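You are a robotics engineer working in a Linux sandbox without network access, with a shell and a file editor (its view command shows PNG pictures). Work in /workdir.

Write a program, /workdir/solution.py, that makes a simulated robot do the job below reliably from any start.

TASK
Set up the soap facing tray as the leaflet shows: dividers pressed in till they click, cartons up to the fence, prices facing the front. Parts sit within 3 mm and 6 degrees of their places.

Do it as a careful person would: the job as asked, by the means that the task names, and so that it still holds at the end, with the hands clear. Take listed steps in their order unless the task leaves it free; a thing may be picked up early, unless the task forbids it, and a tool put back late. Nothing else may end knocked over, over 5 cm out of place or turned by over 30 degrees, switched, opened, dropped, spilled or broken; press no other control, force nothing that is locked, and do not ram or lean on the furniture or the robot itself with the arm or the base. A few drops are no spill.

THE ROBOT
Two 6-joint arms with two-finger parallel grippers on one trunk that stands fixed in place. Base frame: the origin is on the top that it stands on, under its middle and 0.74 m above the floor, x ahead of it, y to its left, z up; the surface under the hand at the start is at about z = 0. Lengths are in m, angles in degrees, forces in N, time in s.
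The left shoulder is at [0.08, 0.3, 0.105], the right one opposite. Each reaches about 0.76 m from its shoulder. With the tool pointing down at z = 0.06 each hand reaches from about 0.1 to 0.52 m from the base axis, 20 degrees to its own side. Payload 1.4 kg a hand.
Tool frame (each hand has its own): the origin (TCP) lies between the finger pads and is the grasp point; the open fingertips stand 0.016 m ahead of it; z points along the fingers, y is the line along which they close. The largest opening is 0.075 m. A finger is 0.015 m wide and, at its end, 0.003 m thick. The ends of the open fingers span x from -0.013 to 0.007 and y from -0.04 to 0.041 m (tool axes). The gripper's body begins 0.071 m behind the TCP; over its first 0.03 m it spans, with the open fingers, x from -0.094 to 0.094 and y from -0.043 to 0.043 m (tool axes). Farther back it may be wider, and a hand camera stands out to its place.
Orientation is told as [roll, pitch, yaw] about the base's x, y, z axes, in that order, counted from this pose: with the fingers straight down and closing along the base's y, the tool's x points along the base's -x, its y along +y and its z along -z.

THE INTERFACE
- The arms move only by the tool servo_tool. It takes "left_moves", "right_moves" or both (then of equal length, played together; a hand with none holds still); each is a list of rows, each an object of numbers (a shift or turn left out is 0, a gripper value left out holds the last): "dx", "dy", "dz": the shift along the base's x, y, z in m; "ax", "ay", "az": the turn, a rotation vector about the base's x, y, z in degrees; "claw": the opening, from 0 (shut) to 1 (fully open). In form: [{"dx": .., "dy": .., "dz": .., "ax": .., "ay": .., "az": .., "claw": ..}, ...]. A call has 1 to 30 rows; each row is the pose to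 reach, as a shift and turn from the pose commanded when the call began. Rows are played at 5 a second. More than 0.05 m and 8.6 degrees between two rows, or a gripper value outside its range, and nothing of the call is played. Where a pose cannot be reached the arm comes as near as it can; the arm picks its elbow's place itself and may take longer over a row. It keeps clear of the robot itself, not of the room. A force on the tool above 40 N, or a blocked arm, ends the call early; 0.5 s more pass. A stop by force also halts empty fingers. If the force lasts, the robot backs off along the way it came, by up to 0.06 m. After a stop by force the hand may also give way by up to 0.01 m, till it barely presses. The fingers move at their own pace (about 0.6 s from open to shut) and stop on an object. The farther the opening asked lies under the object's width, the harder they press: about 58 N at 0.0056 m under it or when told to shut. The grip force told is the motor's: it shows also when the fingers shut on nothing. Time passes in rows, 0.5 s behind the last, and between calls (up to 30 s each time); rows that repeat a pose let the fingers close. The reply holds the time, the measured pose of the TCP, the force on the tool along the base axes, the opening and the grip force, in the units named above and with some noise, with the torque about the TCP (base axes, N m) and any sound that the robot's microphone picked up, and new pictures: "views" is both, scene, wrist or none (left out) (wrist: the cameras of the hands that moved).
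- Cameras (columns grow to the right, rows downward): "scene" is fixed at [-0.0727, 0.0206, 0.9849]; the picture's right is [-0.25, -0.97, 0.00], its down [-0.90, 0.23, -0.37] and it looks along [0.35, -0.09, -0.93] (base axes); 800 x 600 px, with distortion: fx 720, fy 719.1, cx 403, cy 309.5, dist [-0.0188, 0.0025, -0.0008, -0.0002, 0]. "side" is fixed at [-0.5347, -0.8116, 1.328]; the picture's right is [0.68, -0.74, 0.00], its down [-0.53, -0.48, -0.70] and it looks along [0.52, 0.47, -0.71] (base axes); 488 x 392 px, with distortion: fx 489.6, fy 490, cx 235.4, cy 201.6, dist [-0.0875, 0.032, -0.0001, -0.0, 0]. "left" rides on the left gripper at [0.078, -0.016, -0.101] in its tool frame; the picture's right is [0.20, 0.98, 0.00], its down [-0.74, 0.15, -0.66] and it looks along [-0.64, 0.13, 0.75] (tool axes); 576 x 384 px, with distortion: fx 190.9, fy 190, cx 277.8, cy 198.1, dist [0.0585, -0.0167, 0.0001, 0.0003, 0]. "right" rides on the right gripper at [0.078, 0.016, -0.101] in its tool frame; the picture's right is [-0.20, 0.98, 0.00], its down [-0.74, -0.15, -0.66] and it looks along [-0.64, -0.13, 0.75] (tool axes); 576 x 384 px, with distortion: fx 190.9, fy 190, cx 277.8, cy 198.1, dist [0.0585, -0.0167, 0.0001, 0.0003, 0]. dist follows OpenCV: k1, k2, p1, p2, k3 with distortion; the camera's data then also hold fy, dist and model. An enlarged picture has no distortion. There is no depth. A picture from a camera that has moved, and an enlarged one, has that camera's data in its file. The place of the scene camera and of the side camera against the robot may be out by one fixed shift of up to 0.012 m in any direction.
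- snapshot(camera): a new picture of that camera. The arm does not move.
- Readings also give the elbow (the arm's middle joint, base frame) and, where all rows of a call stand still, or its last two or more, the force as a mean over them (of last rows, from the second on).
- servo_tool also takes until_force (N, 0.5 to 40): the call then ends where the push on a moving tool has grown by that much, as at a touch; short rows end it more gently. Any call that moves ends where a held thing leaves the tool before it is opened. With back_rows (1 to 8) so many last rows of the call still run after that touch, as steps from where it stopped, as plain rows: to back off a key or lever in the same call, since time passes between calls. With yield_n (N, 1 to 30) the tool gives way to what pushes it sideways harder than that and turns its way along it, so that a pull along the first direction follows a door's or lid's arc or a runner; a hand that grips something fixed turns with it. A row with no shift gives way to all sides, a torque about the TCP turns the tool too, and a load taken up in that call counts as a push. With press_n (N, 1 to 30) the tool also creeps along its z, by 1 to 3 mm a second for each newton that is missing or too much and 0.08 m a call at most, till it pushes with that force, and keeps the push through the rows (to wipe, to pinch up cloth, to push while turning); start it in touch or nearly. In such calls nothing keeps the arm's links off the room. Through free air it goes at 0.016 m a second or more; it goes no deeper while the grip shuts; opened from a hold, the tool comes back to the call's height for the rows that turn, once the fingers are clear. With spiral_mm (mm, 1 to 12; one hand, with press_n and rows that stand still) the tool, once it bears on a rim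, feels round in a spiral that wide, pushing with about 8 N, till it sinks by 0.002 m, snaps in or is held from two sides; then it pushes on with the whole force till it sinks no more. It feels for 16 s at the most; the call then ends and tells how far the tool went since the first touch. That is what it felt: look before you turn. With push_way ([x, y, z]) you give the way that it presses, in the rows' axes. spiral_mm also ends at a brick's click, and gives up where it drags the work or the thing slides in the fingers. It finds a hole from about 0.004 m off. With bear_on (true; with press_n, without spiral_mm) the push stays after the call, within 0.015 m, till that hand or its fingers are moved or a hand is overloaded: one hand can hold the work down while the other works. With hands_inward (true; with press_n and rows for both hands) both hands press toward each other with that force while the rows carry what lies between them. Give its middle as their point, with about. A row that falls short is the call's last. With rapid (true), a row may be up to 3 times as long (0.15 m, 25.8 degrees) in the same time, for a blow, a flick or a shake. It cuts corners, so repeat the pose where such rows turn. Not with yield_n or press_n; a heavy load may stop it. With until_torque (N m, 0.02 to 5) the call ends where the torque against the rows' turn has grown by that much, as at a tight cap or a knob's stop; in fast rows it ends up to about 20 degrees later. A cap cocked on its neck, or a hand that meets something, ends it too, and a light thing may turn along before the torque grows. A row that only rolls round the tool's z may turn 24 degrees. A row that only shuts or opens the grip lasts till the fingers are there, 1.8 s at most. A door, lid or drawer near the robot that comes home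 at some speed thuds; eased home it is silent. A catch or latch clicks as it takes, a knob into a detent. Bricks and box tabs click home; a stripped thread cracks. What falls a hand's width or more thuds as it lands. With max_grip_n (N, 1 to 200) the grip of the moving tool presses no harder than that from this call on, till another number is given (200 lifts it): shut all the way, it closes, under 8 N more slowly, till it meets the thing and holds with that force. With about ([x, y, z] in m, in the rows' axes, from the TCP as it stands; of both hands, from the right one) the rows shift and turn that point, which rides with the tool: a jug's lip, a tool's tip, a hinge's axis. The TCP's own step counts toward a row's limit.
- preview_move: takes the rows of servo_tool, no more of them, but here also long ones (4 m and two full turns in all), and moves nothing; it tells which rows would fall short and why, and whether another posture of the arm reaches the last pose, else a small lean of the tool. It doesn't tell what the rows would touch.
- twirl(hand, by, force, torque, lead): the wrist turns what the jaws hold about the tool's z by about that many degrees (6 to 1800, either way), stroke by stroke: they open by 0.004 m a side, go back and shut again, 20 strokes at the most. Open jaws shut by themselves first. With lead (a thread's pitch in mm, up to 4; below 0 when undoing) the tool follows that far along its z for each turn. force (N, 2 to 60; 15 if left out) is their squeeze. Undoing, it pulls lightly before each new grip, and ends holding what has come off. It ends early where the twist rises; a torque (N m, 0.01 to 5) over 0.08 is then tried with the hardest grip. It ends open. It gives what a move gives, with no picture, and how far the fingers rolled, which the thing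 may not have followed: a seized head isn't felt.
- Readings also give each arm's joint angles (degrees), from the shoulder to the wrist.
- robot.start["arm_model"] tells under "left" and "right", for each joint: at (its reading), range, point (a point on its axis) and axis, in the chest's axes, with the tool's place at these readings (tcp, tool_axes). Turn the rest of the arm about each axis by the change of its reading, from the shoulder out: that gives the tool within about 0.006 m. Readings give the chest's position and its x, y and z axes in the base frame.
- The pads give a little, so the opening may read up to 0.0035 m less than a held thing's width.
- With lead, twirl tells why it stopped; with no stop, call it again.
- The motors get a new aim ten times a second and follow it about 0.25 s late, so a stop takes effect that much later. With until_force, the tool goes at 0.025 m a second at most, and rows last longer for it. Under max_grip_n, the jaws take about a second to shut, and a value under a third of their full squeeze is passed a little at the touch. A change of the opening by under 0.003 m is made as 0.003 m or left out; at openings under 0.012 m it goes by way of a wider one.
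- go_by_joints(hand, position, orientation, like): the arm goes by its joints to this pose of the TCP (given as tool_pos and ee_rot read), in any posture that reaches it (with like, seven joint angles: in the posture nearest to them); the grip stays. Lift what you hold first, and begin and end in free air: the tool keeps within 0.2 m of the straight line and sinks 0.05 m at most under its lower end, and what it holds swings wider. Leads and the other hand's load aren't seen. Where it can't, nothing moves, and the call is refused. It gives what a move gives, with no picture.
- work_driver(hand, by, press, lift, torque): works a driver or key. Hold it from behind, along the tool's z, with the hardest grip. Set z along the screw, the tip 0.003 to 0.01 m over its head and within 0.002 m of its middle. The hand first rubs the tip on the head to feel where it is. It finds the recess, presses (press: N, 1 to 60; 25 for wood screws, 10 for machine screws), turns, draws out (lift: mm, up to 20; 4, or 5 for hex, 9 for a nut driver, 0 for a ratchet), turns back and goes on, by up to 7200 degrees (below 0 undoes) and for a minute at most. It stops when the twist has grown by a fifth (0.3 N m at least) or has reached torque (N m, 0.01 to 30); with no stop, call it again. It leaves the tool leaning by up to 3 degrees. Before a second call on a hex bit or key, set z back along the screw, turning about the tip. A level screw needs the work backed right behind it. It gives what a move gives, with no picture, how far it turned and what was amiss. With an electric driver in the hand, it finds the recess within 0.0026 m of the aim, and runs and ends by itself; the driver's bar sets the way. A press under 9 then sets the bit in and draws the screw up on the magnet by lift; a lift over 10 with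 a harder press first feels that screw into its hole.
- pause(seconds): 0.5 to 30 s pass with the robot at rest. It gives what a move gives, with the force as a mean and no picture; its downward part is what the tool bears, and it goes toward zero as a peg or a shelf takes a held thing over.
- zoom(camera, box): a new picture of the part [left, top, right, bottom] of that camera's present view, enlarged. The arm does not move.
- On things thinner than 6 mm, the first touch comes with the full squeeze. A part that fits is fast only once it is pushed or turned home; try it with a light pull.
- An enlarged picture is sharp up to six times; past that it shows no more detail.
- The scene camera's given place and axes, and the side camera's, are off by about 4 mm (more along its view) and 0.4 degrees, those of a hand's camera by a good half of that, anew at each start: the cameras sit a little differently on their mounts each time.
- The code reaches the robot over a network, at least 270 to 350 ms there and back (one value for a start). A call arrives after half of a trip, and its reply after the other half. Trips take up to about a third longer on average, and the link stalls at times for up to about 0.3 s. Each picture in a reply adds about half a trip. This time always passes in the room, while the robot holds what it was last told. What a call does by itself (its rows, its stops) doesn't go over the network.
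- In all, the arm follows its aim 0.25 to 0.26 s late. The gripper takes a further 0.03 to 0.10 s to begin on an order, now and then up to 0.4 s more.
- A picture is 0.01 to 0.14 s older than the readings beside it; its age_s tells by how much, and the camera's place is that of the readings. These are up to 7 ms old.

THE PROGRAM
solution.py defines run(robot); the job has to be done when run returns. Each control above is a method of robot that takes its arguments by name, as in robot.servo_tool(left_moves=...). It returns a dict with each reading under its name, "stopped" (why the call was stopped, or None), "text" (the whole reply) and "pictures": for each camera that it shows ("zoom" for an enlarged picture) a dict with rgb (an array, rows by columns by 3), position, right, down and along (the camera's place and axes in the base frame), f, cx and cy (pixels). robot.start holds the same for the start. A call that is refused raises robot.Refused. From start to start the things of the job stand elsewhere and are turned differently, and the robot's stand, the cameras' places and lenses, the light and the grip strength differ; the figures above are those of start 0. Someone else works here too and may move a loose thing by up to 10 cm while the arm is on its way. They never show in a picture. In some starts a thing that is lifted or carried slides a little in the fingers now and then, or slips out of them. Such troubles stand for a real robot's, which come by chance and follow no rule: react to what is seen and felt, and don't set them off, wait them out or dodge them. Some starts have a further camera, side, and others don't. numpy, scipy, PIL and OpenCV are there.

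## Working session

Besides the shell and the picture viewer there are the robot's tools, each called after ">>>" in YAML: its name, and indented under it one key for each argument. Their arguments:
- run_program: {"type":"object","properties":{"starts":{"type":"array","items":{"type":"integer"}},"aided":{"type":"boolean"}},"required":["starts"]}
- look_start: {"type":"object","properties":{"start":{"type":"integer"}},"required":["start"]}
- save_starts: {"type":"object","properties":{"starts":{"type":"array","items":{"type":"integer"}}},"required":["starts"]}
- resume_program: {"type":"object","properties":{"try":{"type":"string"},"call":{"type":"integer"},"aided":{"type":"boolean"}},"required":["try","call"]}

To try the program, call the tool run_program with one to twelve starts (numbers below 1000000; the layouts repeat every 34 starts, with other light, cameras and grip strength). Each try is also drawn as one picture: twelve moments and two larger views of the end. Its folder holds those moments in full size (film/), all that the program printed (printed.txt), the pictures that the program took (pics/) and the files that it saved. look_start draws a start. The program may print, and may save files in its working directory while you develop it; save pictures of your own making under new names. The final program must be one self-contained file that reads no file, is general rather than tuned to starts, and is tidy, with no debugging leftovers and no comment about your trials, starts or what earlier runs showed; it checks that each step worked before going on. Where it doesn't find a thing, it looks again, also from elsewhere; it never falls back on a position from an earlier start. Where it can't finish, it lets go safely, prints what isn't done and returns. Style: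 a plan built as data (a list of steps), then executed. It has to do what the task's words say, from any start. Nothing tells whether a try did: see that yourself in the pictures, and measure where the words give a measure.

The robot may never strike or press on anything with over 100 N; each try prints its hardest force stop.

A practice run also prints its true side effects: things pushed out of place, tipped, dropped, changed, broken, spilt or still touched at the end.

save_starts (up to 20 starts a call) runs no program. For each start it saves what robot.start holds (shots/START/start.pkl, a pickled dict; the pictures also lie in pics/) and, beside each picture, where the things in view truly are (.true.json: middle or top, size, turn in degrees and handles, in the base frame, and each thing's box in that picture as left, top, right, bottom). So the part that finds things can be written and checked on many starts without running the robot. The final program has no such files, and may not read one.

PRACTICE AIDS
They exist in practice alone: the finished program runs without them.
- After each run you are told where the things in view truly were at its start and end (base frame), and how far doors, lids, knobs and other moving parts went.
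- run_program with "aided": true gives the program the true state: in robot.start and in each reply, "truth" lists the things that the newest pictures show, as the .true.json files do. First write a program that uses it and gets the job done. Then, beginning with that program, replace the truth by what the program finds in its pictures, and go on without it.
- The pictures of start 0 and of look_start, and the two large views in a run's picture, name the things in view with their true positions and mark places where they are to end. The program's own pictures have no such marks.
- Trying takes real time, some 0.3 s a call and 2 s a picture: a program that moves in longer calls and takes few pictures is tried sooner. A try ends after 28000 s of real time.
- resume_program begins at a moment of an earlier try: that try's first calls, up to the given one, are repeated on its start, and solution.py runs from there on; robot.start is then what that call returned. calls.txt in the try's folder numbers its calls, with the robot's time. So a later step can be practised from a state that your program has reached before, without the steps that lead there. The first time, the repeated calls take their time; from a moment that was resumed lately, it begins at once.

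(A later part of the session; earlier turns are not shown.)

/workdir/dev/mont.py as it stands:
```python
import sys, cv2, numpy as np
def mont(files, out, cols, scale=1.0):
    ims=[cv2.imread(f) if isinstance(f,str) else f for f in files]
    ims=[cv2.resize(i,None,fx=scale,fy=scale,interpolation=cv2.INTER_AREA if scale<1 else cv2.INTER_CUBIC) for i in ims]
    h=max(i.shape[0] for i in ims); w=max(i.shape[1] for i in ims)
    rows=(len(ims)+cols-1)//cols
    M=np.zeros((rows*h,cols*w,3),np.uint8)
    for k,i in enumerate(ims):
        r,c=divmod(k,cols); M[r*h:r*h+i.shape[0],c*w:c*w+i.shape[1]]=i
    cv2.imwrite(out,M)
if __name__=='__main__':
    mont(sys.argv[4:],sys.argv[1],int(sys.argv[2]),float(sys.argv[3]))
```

```bash
cd /workdir && cat src/l_skill.py src/m_job.py dev/head.py dev/e5.py dev/lib.py dev/t_plan.py dev/t1.py
```

```text
# ---------------------------------------------------------------- handling parts

# For each kind: the grip (N); the heights over its seat (m) at which it meets its guides and at which it is surely
# between them; and how closely it is aimed (m).
Handling = namedtuple("Handling", "grip entry inside aim")
HANDLING = {"divider": Handling(200, 0.0141, 0.0092, 0.0005), "fence": Handling(200, 0.017, 0.0125, 0.0006),
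            "ticket": Handling(40, 0.0153, 0.0108, 0.0005), "sled": Handling(200, 0.004, 0.002, 0.0003),
            "carton": Handling(22, 0.0, 0.003, 0.0007)}
# Where to aim on one try after another, in steps of twice the aim's tolerance.
SEARCH = [(0, 0), (0, 0), (1, 1), (-1, -1), (1, -1), (-1, 1), (2, 0), (-2, 0), (0, 2), (0, -2)]
PINCH = np.array([[x, y, z] for x, z in ((0, 14), (-12, -10), (12, -10)) for y in (-15, 15)]) * MM


def box_corners(shape):
    return np.array([[x, y, z] for x in (shape.lo[0], shape.hi[0]) for y in (shape.lo[1], shape.hi[1]) for z in (shape.lo[2], shape.hi[2])])


def resting_doubt(part, by=2 * MM):
    """The covariance of a part's shifts and turns where it rests. A plate in a slot can also lean."""
    cover = np.diag(np.square([by, by, 0.3 * MM, 0.2 * DEG, 0.2 * DEG, by / 0.045]))
    if part.kind in ("divider", "fence"):
        length = part.pose[:3, np.argmax(part.shape.hi)]
        cover[3:, 3:] += np.outer(length, length) * (1.5 * DEG) ** 2
    return cover


class Hands(Rig):
    """Takes parts, hands them over and puts them in."""

    def close_on(self, leg):
        arm, part = leg.arm, leg.part
        arm.set_fingers(0.0, max_grip_n=HANDLING[part.kind].grip)
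        trace('closed', arm.opening, leg.width)  #DBG
        if not leg.width - 0.0035 < arm.opening < leg.width + 0.003:
            arm.set_fingers(opened(leg.width, 0.006))
            raise Trouble(f"the {arm.side} fingers did not close on the {part.name}")
        off = gap(np.eye(4), inv(part.pose @ leg.tool) @ arm.pose)
        arm.load, arm.width = part, leg.width
        arm.grip = arm.first_grip = inv(leg.tool @ moved(np.eye(4), off * (1, 0, 1, 0, 1, 0)))

    def let_go(self, arm, depth):
        """Opens the fingers and draws them off the part, then looks where it has come to rest."""
        part = arm.load
        arm.relax()
        self.bodies()
        arm.load = None
        arm.set_fingers(opened(arm.width, Planner.RELEASE), max_grip_n=200)
        arm.line(moved(arm.pose, Z * (depth + 0.014)), free=False)
        self.must_see(arm, part, np.diag(np.square([1.2 * MM] * 3 + [1.5 * DEG] * 3)))

    def take(self, leg):
        """Picks a part up from where it rests."""
        arm, part = leg.arm, leg.part
        hover = max(leg.rise_in, leg.depth + 0.01)
        self.park(self.other(arm))
        self.come_over(arm, moved(part.pose @ leg.tool, Z * hover), opened(leg.width, leg.gap))
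        self.must_see(arm, part, resting_doubt(part))
        self.come_down(arm, moved(part.pose @ leg.tool, Z * hover))
        self.must_see(arm, part, resting_doubt(part, 1 * MM))
        tool = part.pose @ leg.tool
        arm.line(moved(tool, Z * (leg.depth + 0.004)))
        arm.trim(moved(tool, Z * (leg.depth + 0.004)), PINCH, np.tile((1, 1, 0.3), (len(PINCH), 1)), 0.0012)
        arm.line(tool, free=False)
        arm.trim(tool, PINCH, np.ones_like(PINCH), 0.0015, most=2, free=False)
        trace('at grasp', np.round(gap(arm.pose, tool) * 1000, 1))  #DBG
        self.close_on(leg)
        arm.line(moved(arm.pose, Z * leg.rise_in), free=False)

    def hand_over(self, giving, taking):
        """Passes the part from one hand to the other in the air."""
        giver, taker, part = giving.arm, taking.arm, giving.part
        self.travel(giver, giver.joints(giving.to @ inv(giver.grip))[0])
        self.must_see(giver)
        self.travel(taker, taker.joints(part.pose @ taking.tool @ shift(0, 0, -0.05))[0], opened(taking.width, 0.007))
        for back in (taking.depth + 0.008, 0):
            self.look_across(taker, giver)
            taker.line(part.pose @ taking.tool @ shift(0, 0, -back))
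            taker.trim(part.pose @ taking.tool @ shift(0, 0, -back), PINCH, np.ones_like(PINCH), 0.001)
        self.close_on(taking)
        giver.load = None
        giver.set_fingers(opened(giver.width, 0.006), max_grip_n=200)
        giver.line(giver.pose @ shift(0, 0, -0.05))
        self.must_see(taker)
        self.park(giver)

    def look_across(self, taker, giver):
        """Lets one hand's camera find the part that the other holds."""
        self.bodies()
        part, cover = giver.load, giver.offset.expect(giver.q)
        giver.load = None
        try:
            self.must_see(taker, part, cover + np.diag(self.GRIP_DOUBT ** 2))
            giver.offset.learn(part.pose @ inv(giver.grip), cover / 2)
            giver.grip = inv(giver.pose) @ part.pose
        finally:
            giver.load = part

    def square(self, arm, tool, enough):
        """Trims the hand towards a pose, with most care for the tilt of its load."""
        middle = apply(tool, arm.grip[:3, 3])
        keys = apply(inv(tool), middle + 0.06 * np.array([X, -X, Y, -Y]))
        arm.trim(tool, keys, np.tile((0.6, 0.6, 1), (4, 1)), enough, 4)

    def aim(self, arm, pose, enough):
        """Trims the hand until a drop will bring the lower corners of its load to their places at this pose."""
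        corners = box_corners(arm.load.shape)
        corners = corners[corners @ pose[2, :3] < 0]
        keys = np.vstack([corners, corners.mean(0), corners.mean(0) + 0.04 * pose[2, :3]])
        weights = np.array([(1, 1, 0)] * 4 + [(0, 0, 3), (0.25, 0.25, 0)])
        return arm.trim(pose @ inv(arm.grip), apply(arm.grip, keys), weights, enough, 8, drop=True)

    def height(self, arm, seat):
        """How high the load is over a seat."""
        return (arm.pose @ arm.grip)[2, 3] - seat[2, 3]

    def enter(self, arm, seat):
        """Gets the load between its guides. Where it lands on their rim, it is lifted and aimed anew."""
        rule = HANDLING[arm.load.kind]
        for count, aside in enumerate(SEARCH):
            mark = moved(seat @ shift(*np.multiply(aside, 2 * rule.aim), 0), Z * max(rule.entry - 0.001, 0))
            if not count:
                arm.line(arm.over(mark @ inv(arm.grip), 0.008))
            self.must_see(arm, self.tray)
            self.square(arm, arm.over(mark @ inv(arm.grip), 0.007), 0.0012)
            left = self.aim(arm, mark, rule.aim)
            arm.drop(self.height(arm, seat) - min(rule.inside, rule.entry) + 0.0035)
            trace('dropped', count, round(left * 1000, 2), np.round(gap(seat, arm.pose @ arm.grip) * 1000, 1), arm.force)  #DBG
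            if self.height(arm, seat) > rule.inside:
                arm.push(3 if arm.load.kind == "sled" else 7)
                arm.relax()
                trace('pushed', np.round(gap(seat, arm.pose @ arm.grip) * 1000, 1), arm.force)  #DBG
            if self.height(arm, seat) < rule.inside:
                return
            arm.drop(self.height(arm, mark) - 0.007)
        raise Trouble(f"the {arm.load.name} does not go between its guides")

    def press(self, arm):
        """Pushes the load down harder and harder until it clicks, each time with less of the torque that was felt."""
        rest, lever, torque = arm.aim, arm.pose[:3, :3] @ arm.grip[:3, 3], np.zeros(3)
        for force in (17, 20, 22, 24, 26, 28, 30):
            arm.push(force, torque - cross(lever, Z * force), rest)
            felt = (arm.torque - cross(lever, arm.force)) * (1, 1, 0)
            trace('press', force, np.round(torque, 2), arm.force, np.round(felt, 2), np.round(arm.pose[:3, 3] * 1000, 1))  #DBG
            if arm.clicked:
                return
            torque = np.clip(torque + 1.3 * felt, -2, 2)

    def put_in(self, leg):
        """Brings the load down into its seat on the tray and lets go."""
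        arm, part, seat = leg.arm, leg.part, leg.to
        rule = HANDLING[part.kind]
        behind = self.tray.pose[:3, 1] * (0.004 if part.kind == "carton" else 0)
        high = moved(seat, Z * (leg.rise_out + 0.004) + behind)
        self.park(self.other(arm))
        self.come_over(arm, high @ inv(arm.grip))
        self.must_see(arm, self.tray)
        self.come_down(arm, high @ inv(arm.grip))
        if part.kind == "carton":
            self.square(arm, high @ inv(arm.grip), 0.0012)
            arm.line(moved(seat, Z * 0.008 + behind) @ inv(arm.grip))
        arm.clicked = False
        self.enter(arm, seat)
        if rule.entry > 0.01:
            arm.line(arm.over(seat @ inv(arm.grip), 0.003), free=False)
            if part.kind == "ticket":
                self.aim(arm, seat, 0.001)
            arm.drop(self.height(arm, seat) + 0.003)
            trace('down', np.round(gap(seat, arm.pose @ arm.grip) * 1000, 1), arm.force)  #DBG
        if part.kind == "divider":
            self.press(arm)
        self.let_go(arm, leg.depth)
        trace('RESULT', part.name, arm.clicked, np.round(gap(seat, part.pose) * 1000, 1))  #DBG

    def put_down(self, leg):
        """Sets the load down on a free spot of the table."""
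        arm, hover = leg.arm, moved(leg.to, Z * leg.rise_out)
        self.come_over(arm, hover @ inv(arm.grip))
        self.must_see(arm)
        self.come_down(arm, hover @ inv(arm.grip))
        self.must_see(arm)
        arm.line(arm.over(leg.to @ inv(arm.grip), 0.005))
        arm.drop(self.height(arm, leg.to) + 0.004)
        self.let_go(arm, leg.depth)

# ---------------------------------------------------------------- the job

class Job(Hands):
    """Works through the plan."""

    def __init__(self, robot):
        super().__init__(robot)
        self.seated, self.tried = {}, []

    def seat(self, step):
        return self.tray.pose @ shift(*np.array(step[1]) * MM)

    def sits(self, part, step):
        """Whether the part is well within the tolerance of the step's place."""
        errors = [gap(self.seat(step) @ T, part.pose) for T in [UPRIGHT] + ALIKE[part.kind]]
        return any(norm(e[:3]) < 0.0024 and norm(e[3:]) < 4 * DEG for e in errors)

    def route(self, step):
        free = [t for t in self.world.named(step[0]) if t not in self.seated.values()]
        if not free:
            raise Trouble(f"no {step[0]} is in sight")
        planners = [Planner(self.arms, self.world.things, self.clutter, part, self.seat(step), self.tried) for part in free]
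        return min(planners, key=lambda planner: planner.direct()[0]).route()

    def work_on(self, step):
        legs = self.route(step)
        part = legs[0].part
        trace('route', [(leg.arm.side, np.round(leg.tool[:3, 1:], 2).T.tolist()) for leg in legs], np.round(part.place, 3))  #DBG
        self.tried.append(legs[0])
        self.take(legs[0])
        if len(legs) > 1:
            self.hand_over(*legs)
        if norm(legs[-1].to[:3, 3] - self.seat(step)[:3, 3]) > 0.001:
            self.put_down(legs[-1])
        else:
            self.put_in(legs[-1])
            if self.sits(part, step) and (part.kind != "divider" or legs[-1].arm.clicked):
                self.seated[step] = part
        self.tried.pop()
import pickle as _pk, time as _tm, os as _os
SCORES=[]; _N=[0,0]; _TRUTH=[[]]; _T0=_tm.time()
np.set_printoptions(linewidth=200,suppress=True)
def trace(*a):
    with open('trace.txt','a') as f: print(f'[{_N[0]}]',*a,file=f)
def logcall(name,args,reply):
    _N[0]+=1
    if reply.get('truth'): _TRUTH[0]=reply['truth']
    with open('texts.txt','a') as f: print(_N[0],name,{k:(v if not k.endswith('moves') else len(v)) for k,v in args.items()},reply['text'].replace('\n',' | '),file=f)
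    if 'heard' in reply['text']: trace('HEARD',reply['text'].partition('heard:')[2].split('\n')[0])
    if reply['stopped']: trace('STOPPED',reply['stopped'])
def _overlay(view,things,chosen,im=None,col=(0,255,0)):
    im=view.rgb[...,::-1].copy() if im is None else im
    for u in Edges(view,things,chosen,pitch=3).uv: im[int(round(u[1])),int(round(u[0]))]=col
    return im
def _truth_error(rig,part):
    T=_TRUTH[0]
    if isinstance(T,dict): T=T.get('things',T)
    try:
        tr=[t for t in T if 'base' in t['name']]
        c=[t for t in T if t['name'].split()[-1]==part.kind]
        if not tr or not c: return ''
        P=shift(*tr[0]['centre'][:2],0)@turn(Z,tr[0]['yaw']*DEG)
        mine=apply(inv(rig.tray.pose),part.place)
        yaw=turn(Z,heading(rig.tray.pose[:3,0])); P=shift(*tr[0]['centre'][:2],0)@yaw
        t=min(c,key=lambda t:norm(apply(inv(P),t['centre'])-mine))
        true=apply(inv(P),t['centre'])
        return f" true {np.round(true*1000,1)} tilt {t['tilt']} est-true {np.round((mine-true)*1000,1)}" if norm(mine-true)<0.03 else ''
    except Exception as e: return repr(e)
def loglook(rig,arm,view,things,fit,seen):
    _os.makedirs('looks',exist_ok=True); cv2.imwrite(f'looks/{_N[0]:04d}.jpg',_overlay(view,things,fit.chosen),[cv2.IMWRITE_JPEG_QUALITY,92,cv2.IMWRITE_JPEG_SAMPLING_FACTOR,cv2.IMWRITE_JPEG_SAMPLING_FACTOR_444])
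    k=(1e3,)*3+(57.3,)*3; main=fit.chosen[-1]
    trace('look',arm.side[0],'OK' if seen else 'FAILED',' '.join(f'{t.kind[:3]}:{fit.share(t):.2f}/{fit.count.get(t,0)}' for t in fit.chosen),'hand',np.round(fit.freedoms[-1].change*k,1),*(['grip' if arm.load else 'part',np.round(fit.freedoms[-2].change*k,1)] if len(fit.freedoms)>1 else []),_truth_error(rig,main))
_ARMKEYS='q aim mount ahead behind opening parked in_step width grip first_grip clicked force torque'.split()
def save_state(J):
    _os.makedirs('states',exist_ok=True)
    if not _os.path.exists('states/start.pkl'): _pk.dump(dict(J.robot.start),open('states/start.pkl','wb'))
    T=J.world.things; ix=lambda t: T.index(t) if t in T else None
    _pk.dump(dict(things=[(t.name,t.pose) for t in T],eye=J.eye.pose,clutter=(J.clutter.height.astype(np.float32),J.clutter.away),seated={k:ix(v) for k,v in J.seated.items()},
        arms=[dict({k:getattr(a,k) for k in _ARMKEYS},load=ix(a.load),offset=(a.offset.state,a.offset.cover,a.offset.last)) for a in J.arms]),open(f'states/{_N[0]}.pkl','wb'))
class _Shim:
    def __init__(self,robot,start): self.__dict__.update(robot=robot,start=start)
    def __getattr__(self,k): return getattr(self.robot,k)
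def load_state(robot,run,call):
    d=f'/workdir/runs/{run}/states'; S=_pk.load(open(f'{d}/{call}.pkl','rb')); J=Job(_Shim(robot,_pk.load(open(f'{d}/start.pkl','rb'))))
    T=J.world.things=[Thing(*t) for t in S['things']]; J.eye.pose=S['eye']; J.clutter.height,J.clutter.away=S['clutter']; J.seated={k:T[v] for k,v in S['seated'].items() if v is not None}
    for a,D in zip(J.arms,S['arms']):
        for k in _ARMKEYS: setattr(a,k,D[k])
        a.load=None if D['load'] is None else T[D['load']]; a.offset.state,a.offset.cover,a.offset.last=D['offset']
    _N[0]=call
    return J
def run(robot):
    J=Job(robot); J.begin()
    for step in PLAN:
        trace('=====',step, round(_tm.time()-_T0))
        for _ in range(2):
            save_state(J)
            try: J.work_on(step)
            except Trouble as e:
                trace('TROUBLE',e); print(step,e)
                if any(a.load for a in J.arms): return
                for a in J.arms: J.park(a)
            if step in J.seated: break
    for a in J.arms: J.park(a)
import glob,sys,time,pickle,json
sys.path.insert(0,'/workdir/dev')
SCORES=[]
def trace(*a):
    if len(sys.argv)==2: print(*a)
for _f in sorted(glob.glob('/workdir/src/*.py')): exec(compile(open(_f).read(),_f,'exec'))
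from mont import mont
from truth import truth,start
def overlay(view,things,chosen=None,scale=1,gamma=1.0,im=None,col=(0,255,0)):
    if im is None:
        im=(255*(view.rgb[...,::-1]/255.)**gamma).astype(np.uint8)
        im=cv2.resize(im,None,fx=scale,fy=scale,interpolation=cv2.INTER_CUBIC)
    e=Edges(view,things,chosen or things,pitch=2)
    for u in e.uv:
        x,y=np.rint((u+.5)*scale-.5).astype(int); im[y:y+1+(scale>1),x:x+1+(scale>1)]=col
    return im
def true_things(T):
    out=[]
    for t in T:
        n=t['name']; c=t['centre']; P=shift(*c)@turn(Z,t['yaw']*DEG)
        if 'base' in n: out.append(Thing('tray',shift(c[0],c[1],0)@turn(Z,t['yaw']*DEG)))
        elif 'ticket' in n: out.append(Thing(n.split()[0]+' ticket',P@turn(X,-t['tilt']*DEG)))
        elif 'carton' in n: out.append(Thing(n.split()[0]+' carton',P))
        else: out.append(Thing(n.split()[-1],P))
    return out
def logcall(*a): pass
def loglook(*a): pass
def offline(run,call):
    g={}; src=open('/workdir/dev/head.py').read(); exec(src[src.index('_ARMKEYS='):],globals()); globals().update(_pk=pickle,_N=[0])
    return load_state(None,run,call)
np.set_printoptions(linewidth=200,suppress=True,precision=2)
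from lib import *
def park(a): return a.chain.solve(shift(.06,.3*a.sign,0)@turn(Z,105*DEG*a.sign)@frame(rot(Y*-30*DEG)@TOOL_DOWN,[.25,0,.25]))
def load(s):
    L,cl=pickle.load(open(f'/workdir/parked/w{s}.pkl','rb')); things=[Thing(n,p) for n,p in L]; C=Clutter()
    if cl: C.__dict__.update(cl)
    arms=[Arm(None,start(s),h) for h in('left','right')]
    for a in arms: a.q=park(a)
    return things,C,arms
if __name__=='__main__':
  for s in map(int,sys.argv[1:]):
    things,C,arms=load(s); tray=[t for t in things if t.name=='tray'][0]; done=[]; msg=''; t0=time.time()
    for name,at in PLAN:
        goal=tray.pose@shift(*np.array(at)*MM); free=[t for t in things if t.name==name and t not in done]
        if not free: msg+=' none'; continue
        P=min((Planner(arms,things,C,p,goal,[]) for p in free),key=lambda P:P.direct()[0]); part=P.part; msg+=' '+part.kind[0]+':'
        for k in range(3):
            try: legs=P.route()
            except Trouble as e: msg+='FAIL'; break
            msg+=''.join(l.arm.side[0].upper() for l in legs)+f'{P.price:.1f}'
            for l in legs: trace(name,l.arm.side,'w',l.width,'gap',l.gap,'rise',l.rise_in,l.rise_out,'tool z',np.round(l.tool[:3,2],2),'at',np.round(l.tool[:3,3]*1000),'to',np.round(l.to[:3,3],3),np.round((l.to@l.tool)[:3,2],2))
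            part.pose=legs[-1].to
            if norm(part.place-goal[:3,3])<.001: break
            msg+='>'; P=Planner(arms,things,C,part,goal,[])
        part.pose=goal; done.append(part)
    print(s,f'{time.time()-t0:.0f}s',msg,flush=True)
exec(open('/workdir/dev/lib.py').read())
J=offline('014_start0',133)
for a in J.arms: print(a.offset.state[:10]/DEG)
for part in J.world.named('divider'):
    if part in J.seated.values(): continue
    P=Planner(J.arms,J.world.things,J.clutter,part,J.seat(PLAN[2]),[])
    print(part.place,P.rise_in,P.rise_out,[(np.isfinite(P.takes[a].min(0)).sum(),np.isfinite(P.puts[a].min(0)).sum(),(P.takes[a].min(0)+P.puts[a].min(0)).min()) for a in J.arms],P.direct()[0])
print(J.tray.place)
```

View /workdir/start0/pics/000_scene.png

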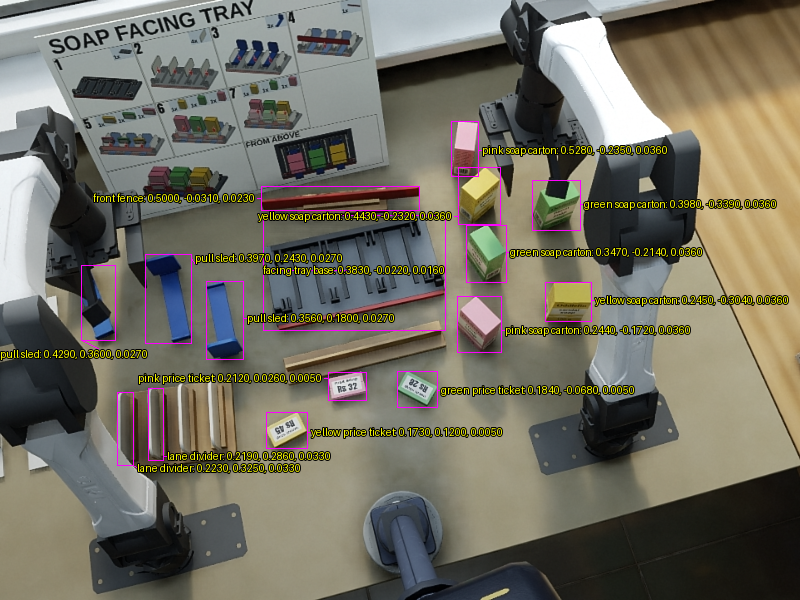

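```bash
cd /workdir && ls runs runs/014_start0 v | head -80; cat runs/014_start0/printed.txt | head -40; grep -E '=====|RESULT|TROUBLE|dropped|pushed|press|SLID|FAILED|STOP' runs/014_start0/trace.txt | cut -c1-170
```

```text
runs:
003_start0
004_start0
005_start10
005_start11
005_start4
005_start7
006_start0
007_start4
008_start3
009_start3
010_start0
010_start1
010_start2
011_start10
011_start13
011_start15
011_start25
011_start3
011_start33
011_start4
011_start5
011_start6
011_start7
011_start8
012_start0
013_start0
013_start10
013_start2
013_start8
014_start0
014_start8

runs/014_start0:
calls.txt
film
film.png
looks
pics
printed.txt
solution.py
states
texts.txt
trace.txt

v:
a.png
b.png
c.png
cams.pkl
f1.txt
f2.txt
scenes.pkl
tones0.pkl
tones7.pkl
('divider', (35, 3.4, 33)) no hand can take the divider to its place
('divider', (35, 3.4, 33)) no hand can take the divider to its place
('divider', (105, 3.4, 33)) no hand can take the divider to its place
('divider', (105, 3.4, 33)) no hand can take the divider to its place
[35] ===== ('divider', (-105, 3.4, 33)) 69
[52] dropped 0 0.16 [ 0.7 -0.9 13.2  1.6  0.5  1.5] [-4.4  3.3  2.1]
[55] pushed [-0.5 -1.2  6.4  6.6 14.6  0.3] [ 1.1 -2.   0.7]
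[58] press 17 [0. 0. 0.] [-3.4  2.2 17. ] [-0.2  -0.84  0.  ] [382.2  85.9  46.5]
[63] RESULT divider True [-1.  -0.  -0.7 -7.8 -2.7  1.3]
[63] ===== ('divider', (-35, 3.4, 33)) 108
[82] dropped 0 0.5 [-0.2  0.8  5.3  8.5 15.7 -1.4] [-0.9  0.7  1. ]
[85] press 17 [0. 0. 0.] [ 1.7 -1.9 18.5] [-0.02 -0.29 -0.  ] [405.6  16.4  43.8]
[86] press 20 [-0.03 -0.37  0.  ] [-1.8  0.8 20. ] [-0.12 -0.5   0.  ] [405.7  16.2  43.6]
[87] press 22 [-0.18 -1.02  0.  ] [-3.4  3.  19.4] [-0.21 -0.52  0.  ] [406.2  16.3  43.3]
[88] press 24 [-0.45 -1.7   0.  ] [-0.8  1.  20.9] [-0.15 -0.34 -0.  ] [406.4  16.1  43.3]
[89] press 26 [-0.65 -2.    0.  ] [-2.6  1.4 21. ] [-0.11 -0.34 -0.  ] [406.8  16.2  43.4]
[90] press 28 [-0.78 -2.    0.  ] [-0.5  0.4 24.3] [-0.12 -0.45 -0.  ] [406.7  16.2  43.2]
[91] press 30 [-0.95 -2.    0.  ] [-0.7  0.9 25.7] [-0.15 -0.59 -0.  ] [406.5  16.4  42.6]
[96] RESULT divider False [ -0.7   0.   -0.3 -24.7 -17.9  -3.6]
[123] dropped 0 0.96 [ 0.7  0.3  7.9 -6.5  7.7  3.3] [-1.2  0.2  1.8]
[126] press 17 [0. 0. 0.] [-0.4  0.2 19. ] [-0.1 -0.1 -0. ] [379.6  15.6  43. ]
[127] press 20 [-0.13 -0.13  0.  ] [-3.4 -2.6 19.5] [ 0.02 -0.34 -0.  ] [379.5  15.7  42.4]
[128] press 22 [-0.1  -0.57  0.  ] [-2.5 -0.5 22. ] [ 0.14 -0.6  -0.  ] [379.6  15.5  41.3]
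[133] RESULT divider True [ -0.1  -0.   -1.1   8.3 -21.4  -1.1]
[133] ===== ('divider', (35, 3.4, 33)) 219
[133] TROUBLE no hand can take the divider to its place
[136] TROUBLE no hand can take the divider to its place
[136] ===== ('divider', (105, 3.4, 33)) 225
[136] TROUBLE no hand can take the divider to its place
[136] TROUBLE no hand can take the divider to its place
[136] ===== ('sled', (-70, -21, 37)) 225
[160] dropped 0 1.23 [ 0.9  0.2  0.2 15.7 10.6 -2.7] [-3.7  2.3 -0.8]
[164] RESULT sled False [  0.8   0.   -0.5 -13.5   4.9 -10.1]
[164] ===== ('sled', (0, -21, 37)) 259
[192] dropped 0 0.56 [ 0.4  0.2  0.4 12.7 13.7  1.1] [-3.5  3.6  0. ]
[196] RESULT sled False [-0.9  0.4  0.6  0.2 -0.3 -5.6]
[196] ===== ('sled', (70, -21, 37)) 302
[245] dropped 0 0.56 [ 1.1 -0.6  1.6 11.3 15.7 -0.7] [-4.3 -1.2  0. ]
[249] RESULT sled False [ -0.6   0.3   2.5  12.3 -11.9  -0.6]
[249] ===== ('fence', (0, -49.4, 27.5)) 372
[275] dropped 0 0.46 [ 0.6  0.2 15.9 -2.9 -1.9  1.8] [-0.9 -2.   2.3]
[277] pushed [  0.3  -1.1   1.1 -20.5  25.5   0.1] [-5.1 -4.4 -1.6]
[283] RESULT fence False [-0.  -1.6  2.8 40.9 17.7  5. ]
[301] dropped 0 0.5 [  0.1  -2.1  10.9 -11.9  14.1   2.2] [-1.2 -2.   0.8]
[308] RESULT fence False [-0.3 -1.7  6.5 38.5 18.8  1. ]
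[308] ===== ('pink ticket', (-70, -49.4, 40)) 445
[349] dropped 0 0.34 [ 0.8  0.2  8.3 -3.8  3.8  0.8] [-1.9  0.1  1.4]
[355] RESULT pink ticket False [ 0.2 -0.2 -1.7 -1.9 13.8 -3.9]
[355] ===== ('green ticket', (0, -49.4, 40)) 517
[400] dropped 0 0.16 [ 0.8  0.2 15.9  4.9  0.8  5.6] [-3.5 -3.9  1.7]
[403] pushed [ 0.3 -1.1 16.9 -0.4  2.4  4.3] [-2.9 -3.1 -1.7]
[417] dropped 1 1.08 [-0.6 -0.1 11.1 -5.  11.  -0.5] [-0.8 -0.2  1.9]
[420] pushed [ -0.7  -2.4   0.6 -28.   28.   -2.4] [-2.7 -2.5 -2.6]
[427] RESULT green ticket False [  1.    2.   -1.7   5.4  -7.5 -17.1]
[445] dropped 0 0.13 [ -0.8  -0.4   8.7 -10.2  13.5  -0.7] [-3.3 -3.3  0.2]
[452] RESULT green ticket False [  0.6  -0.7  -3.   11.5 -12.4 -13.5]
[452] ===== ('yellow ticket', (70, -49.4, 40)) 631
[483] SLID
[496] dropped 0 0.25 [-0.7 -0.5  8.8 -3.8 14.2  1.6] [-0.8 -1.7  0.3]
[502] RESULT yellow ticket False [-0.3 -2.  -1.7 16.4 13.3 11.2]
[519] dropped 0 0.32 [ -0.4  -1.1   7.1 -14.3  10.7  -3.3] [-2.8 -2.3 -0.7]
[526] RESULT yellow ticket False [ 0.1  0.7 -1.5 11.9  3.5  4.4]
[526] ===== ('pink carton', (-70, -27.8, 50)) 734
[553] dropped 0 0.34 [ 0.2  1.  -1.2 11.   3.   5.5] [-3.8  2.7 -0.3]
[557] RESULT pink carton False [  0.5  -0.2  -1.   -6.9 -15.1  -5.7]
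[557] ===== ('green carton', (0, -27.8, 50)) 770
[581] dropped 0 0.47 [-0.4 -0.6 -1.3 -4.3  0.3 -5. ] [-3.6 -4.9 -2.1]
[585] RESULT green carton False [ 0.4 -0.1 -0.6 -0.  -2.3 13.7]
[585] ===== ('yellow carton', (70, -27.8, 50)) 801
[604] dropped 0 0.51 [-0.5  0.4 -1.4 -0.4  4.2 -6.9] [-0.8 -1.4  1.4]
[608] RESULT yellow carton False [-1.2  1.  -0.1  6.6  2.1  4.8]
[608] ===== ('pink carton', (-70, 3.2, 50)) 826
[630] dropped 0 0.66 [ 0.8 -0.1 -0.9 12.1  2.2 -7.5] [-3.4 -4.2  0.1]
[634] RESULT pink carton False [  0.9   0.9  -1.3  -3.8   3.  -17.2]
[634] ===== ('green carton', (0, 3.2, 50)) 856
[655] dropped 0 0.67 [-0.3 -1.6 -1.1  4.2 -9.3  1.3] [-4.5 -3.8 -1.3]
[659] RESULT green carton False [ -0.8  -0.4  -0.7  13.2 -26.1  -0.4]
[659] ===== ('yellow carton', (70, 3.2, 50)) 887
[682] dropped 0 0.35 [ 0.1 -0.3 -1.2 10.6  0.8 -3.2] [-2.8 -3.  -0.8]
[686] RESULT yellow carton False [-0.6  0.8 -1.3 -8.6 10.1  0.2]
```

```bash
cd /workdir && ls runs/014_start0/film runs/003_start0/pics | head -60; ls runs/014_start0/pics | tail -5; tail -3 runs/014_start0/texts.txt | cut -c1-1500
```

```text
runs/003_start0/pics:
000_left.json
000_left.png
000_right.json
000_right.png
000_scene.json
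000_scene.png
000_side.json
000_side.png
001_zoom.json
001_zoom.png
002_zoom.json
002_zoom.png
003_zoom.json
003_zoom.png
004_zoom.json
004_zoom.png
005_zoom.json
005_zoom.png
006_zoom.json
006_zoom.png
007_zoom.json
007_zoom.png
008_zoom.json
008_zoom.png
009_zoom.json
009_zoom.png
010_zoom.json
010_zoom.png
011_zoom.json
011_zoom.png
013_zoom.json
013_zoom.png
014_zoom.json
014_zoom.png

runs/014_start0/film:
00_0s.png
01_30s.png
02_95s.png
03_137s.png
04_193s.png
05_306s.png
06_428s.png
07_661s.png
08_772s.png
09_903s.png
10_1112s.png
11_1254s.png
729_zoom.png
736_zoom.json
736_zoom.png
745_zoom.json
745_zoom.png
685 servo_tool {'right_moves': 8} time_s: 1245.9 | left_tool_pos: [-0.0029, 0.5361, 0.254] | left_ee_rot: [-0.2, -31.0, 105.2] | left_contact_force: [0.3, -0.4, -0.1] | left_torque: [0.01, 0.05, 0.01] | left_gripper_width: 0.0568 | left_grip_force: 0.1 | left_joint angles: [-105.0, -17.7, 0.0, 91.5, 75.2, 89.9, 0.2] | left_elbow: [0.0759, 0.2421, 0.357] | right_tool_pos: [0.3866, -0.0858, 0.1264] | right_ee_rot: [3.6, -22.8, -1.0] | right_contact_force: [-0.5, 0.2, -2.3] | right_torque: [0.02, -0.04, -0.06] | right_gripper_width: 0.0568 | right_grip_force: 0.1 | right_joint angles: [34.0, 14.5, 0.0, 88.1, 56.3, 99.8, 32.4] | right_elbow: [0.1311, -0.2518, 0.3611] | right joints allow a turn about the tool's z of: [80.0, -160.0] | chest position: [-0.0, -0.0001, 0.1051] | chest axes: [[1.0, 0.0, 0.0], [0.0, 1.0, 0.0], [0.0, 0.0, 1.0]]
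686 zoom {'camera': 'right', 'box': [136, 29, 398, 204]} 2.25 times; it has an f, cx and cy of its own
687 servo_tool {'right_moves': 30} time_s: 1253.4 | left_tool_pos: [-0.0029, 0.536, 0.254] | left_ee_rot: [-0.2, -31.0, 105.2] | left_contact_force: [0.4, -0.7, -0.5] | left_torque: [-0.03, 0.04, 0.01] | left_gripper_width: 0.0568 | left_grip_force: 0.2 | left_joint angles: [-105.0, -17.7, 0.0, 91.5, 75.3, 89.9, 0.1] | left_elbow: [0.0759, 0.2421, 0.357] | right_tool_pos: [-0.0045, -0.5401, 0.2565] | right_ee_rot: [0.2, -31.4, -105.1] | right_contact_force: [0.5, -2.9, 2.1] | right_torque: [-0.06, -0.01, -0.04] | right_gripper_width: 0.0568 | right_grip_force: 0.1 | right_joint angles: [-105.2, -16.9, 0.0, 90.5, 75.0, 89.8, -0.1] | right_elbow: [0.075, -0.245, 0.3581] | right joints allow a turn about the tool's z of: [130.0, -120.0] | chest position: [-0.0, -0.0001, 0.1051] | chest axes: [[1.0, 0.0, 0.0], [0.0, 1.0, 0.0], [0.0, 0.0, 1.0]]
```

View /workdir/runs/014_start0/film.png

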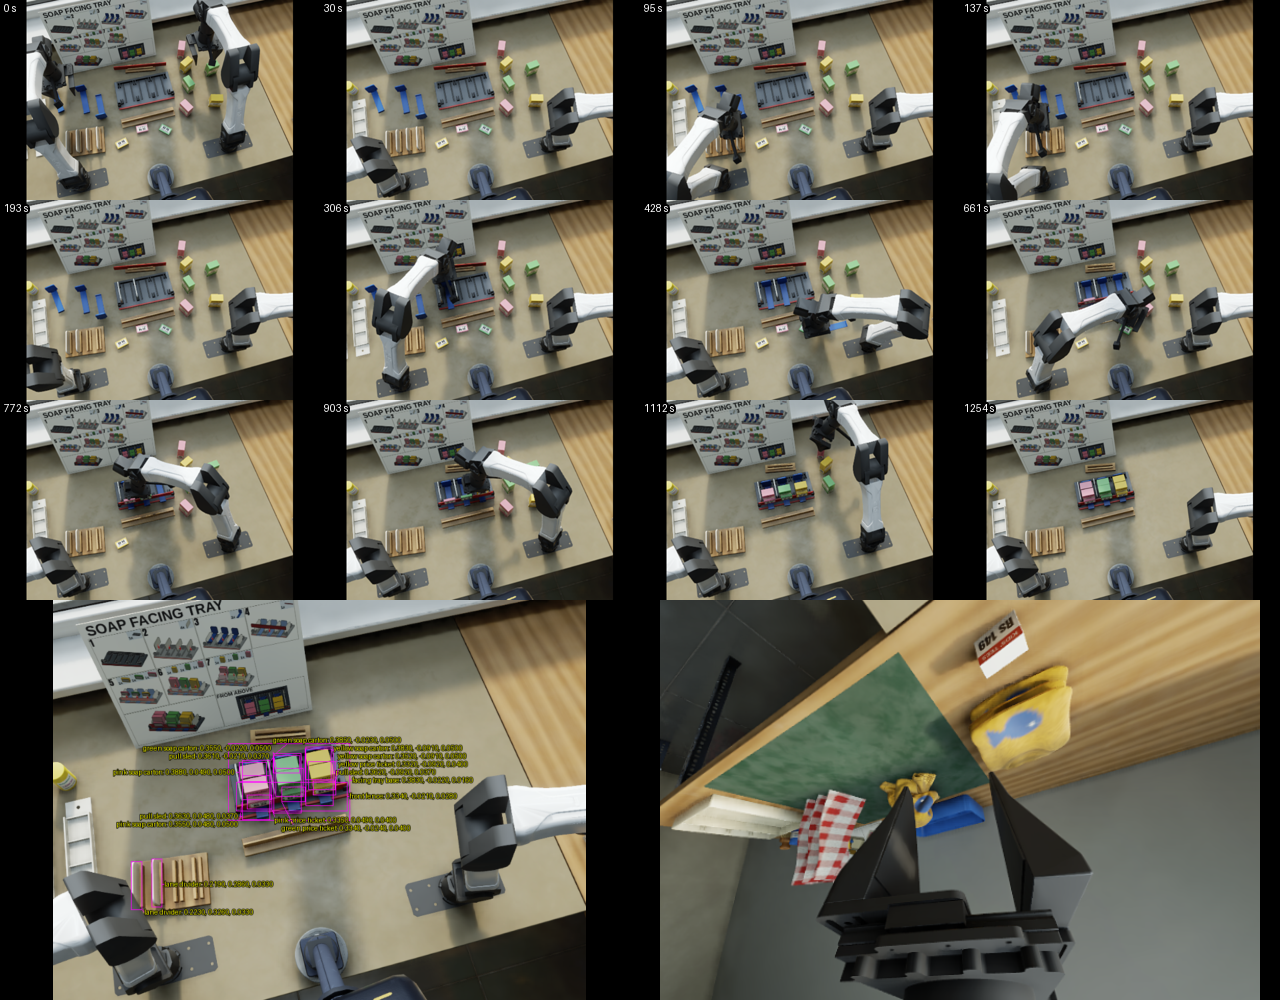

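```bash
cd /workdir && python dev/mont.py v/a.png 4 0.5 runs/003_start0/pics/00[1-9]_zoom.png runs/003_start0/pics/01[0-4]_zoom.png; python -c "
import cv2; print(cv2.imread('v/a.png').shape)"
```

```text
(1204, 1600, 3)
```

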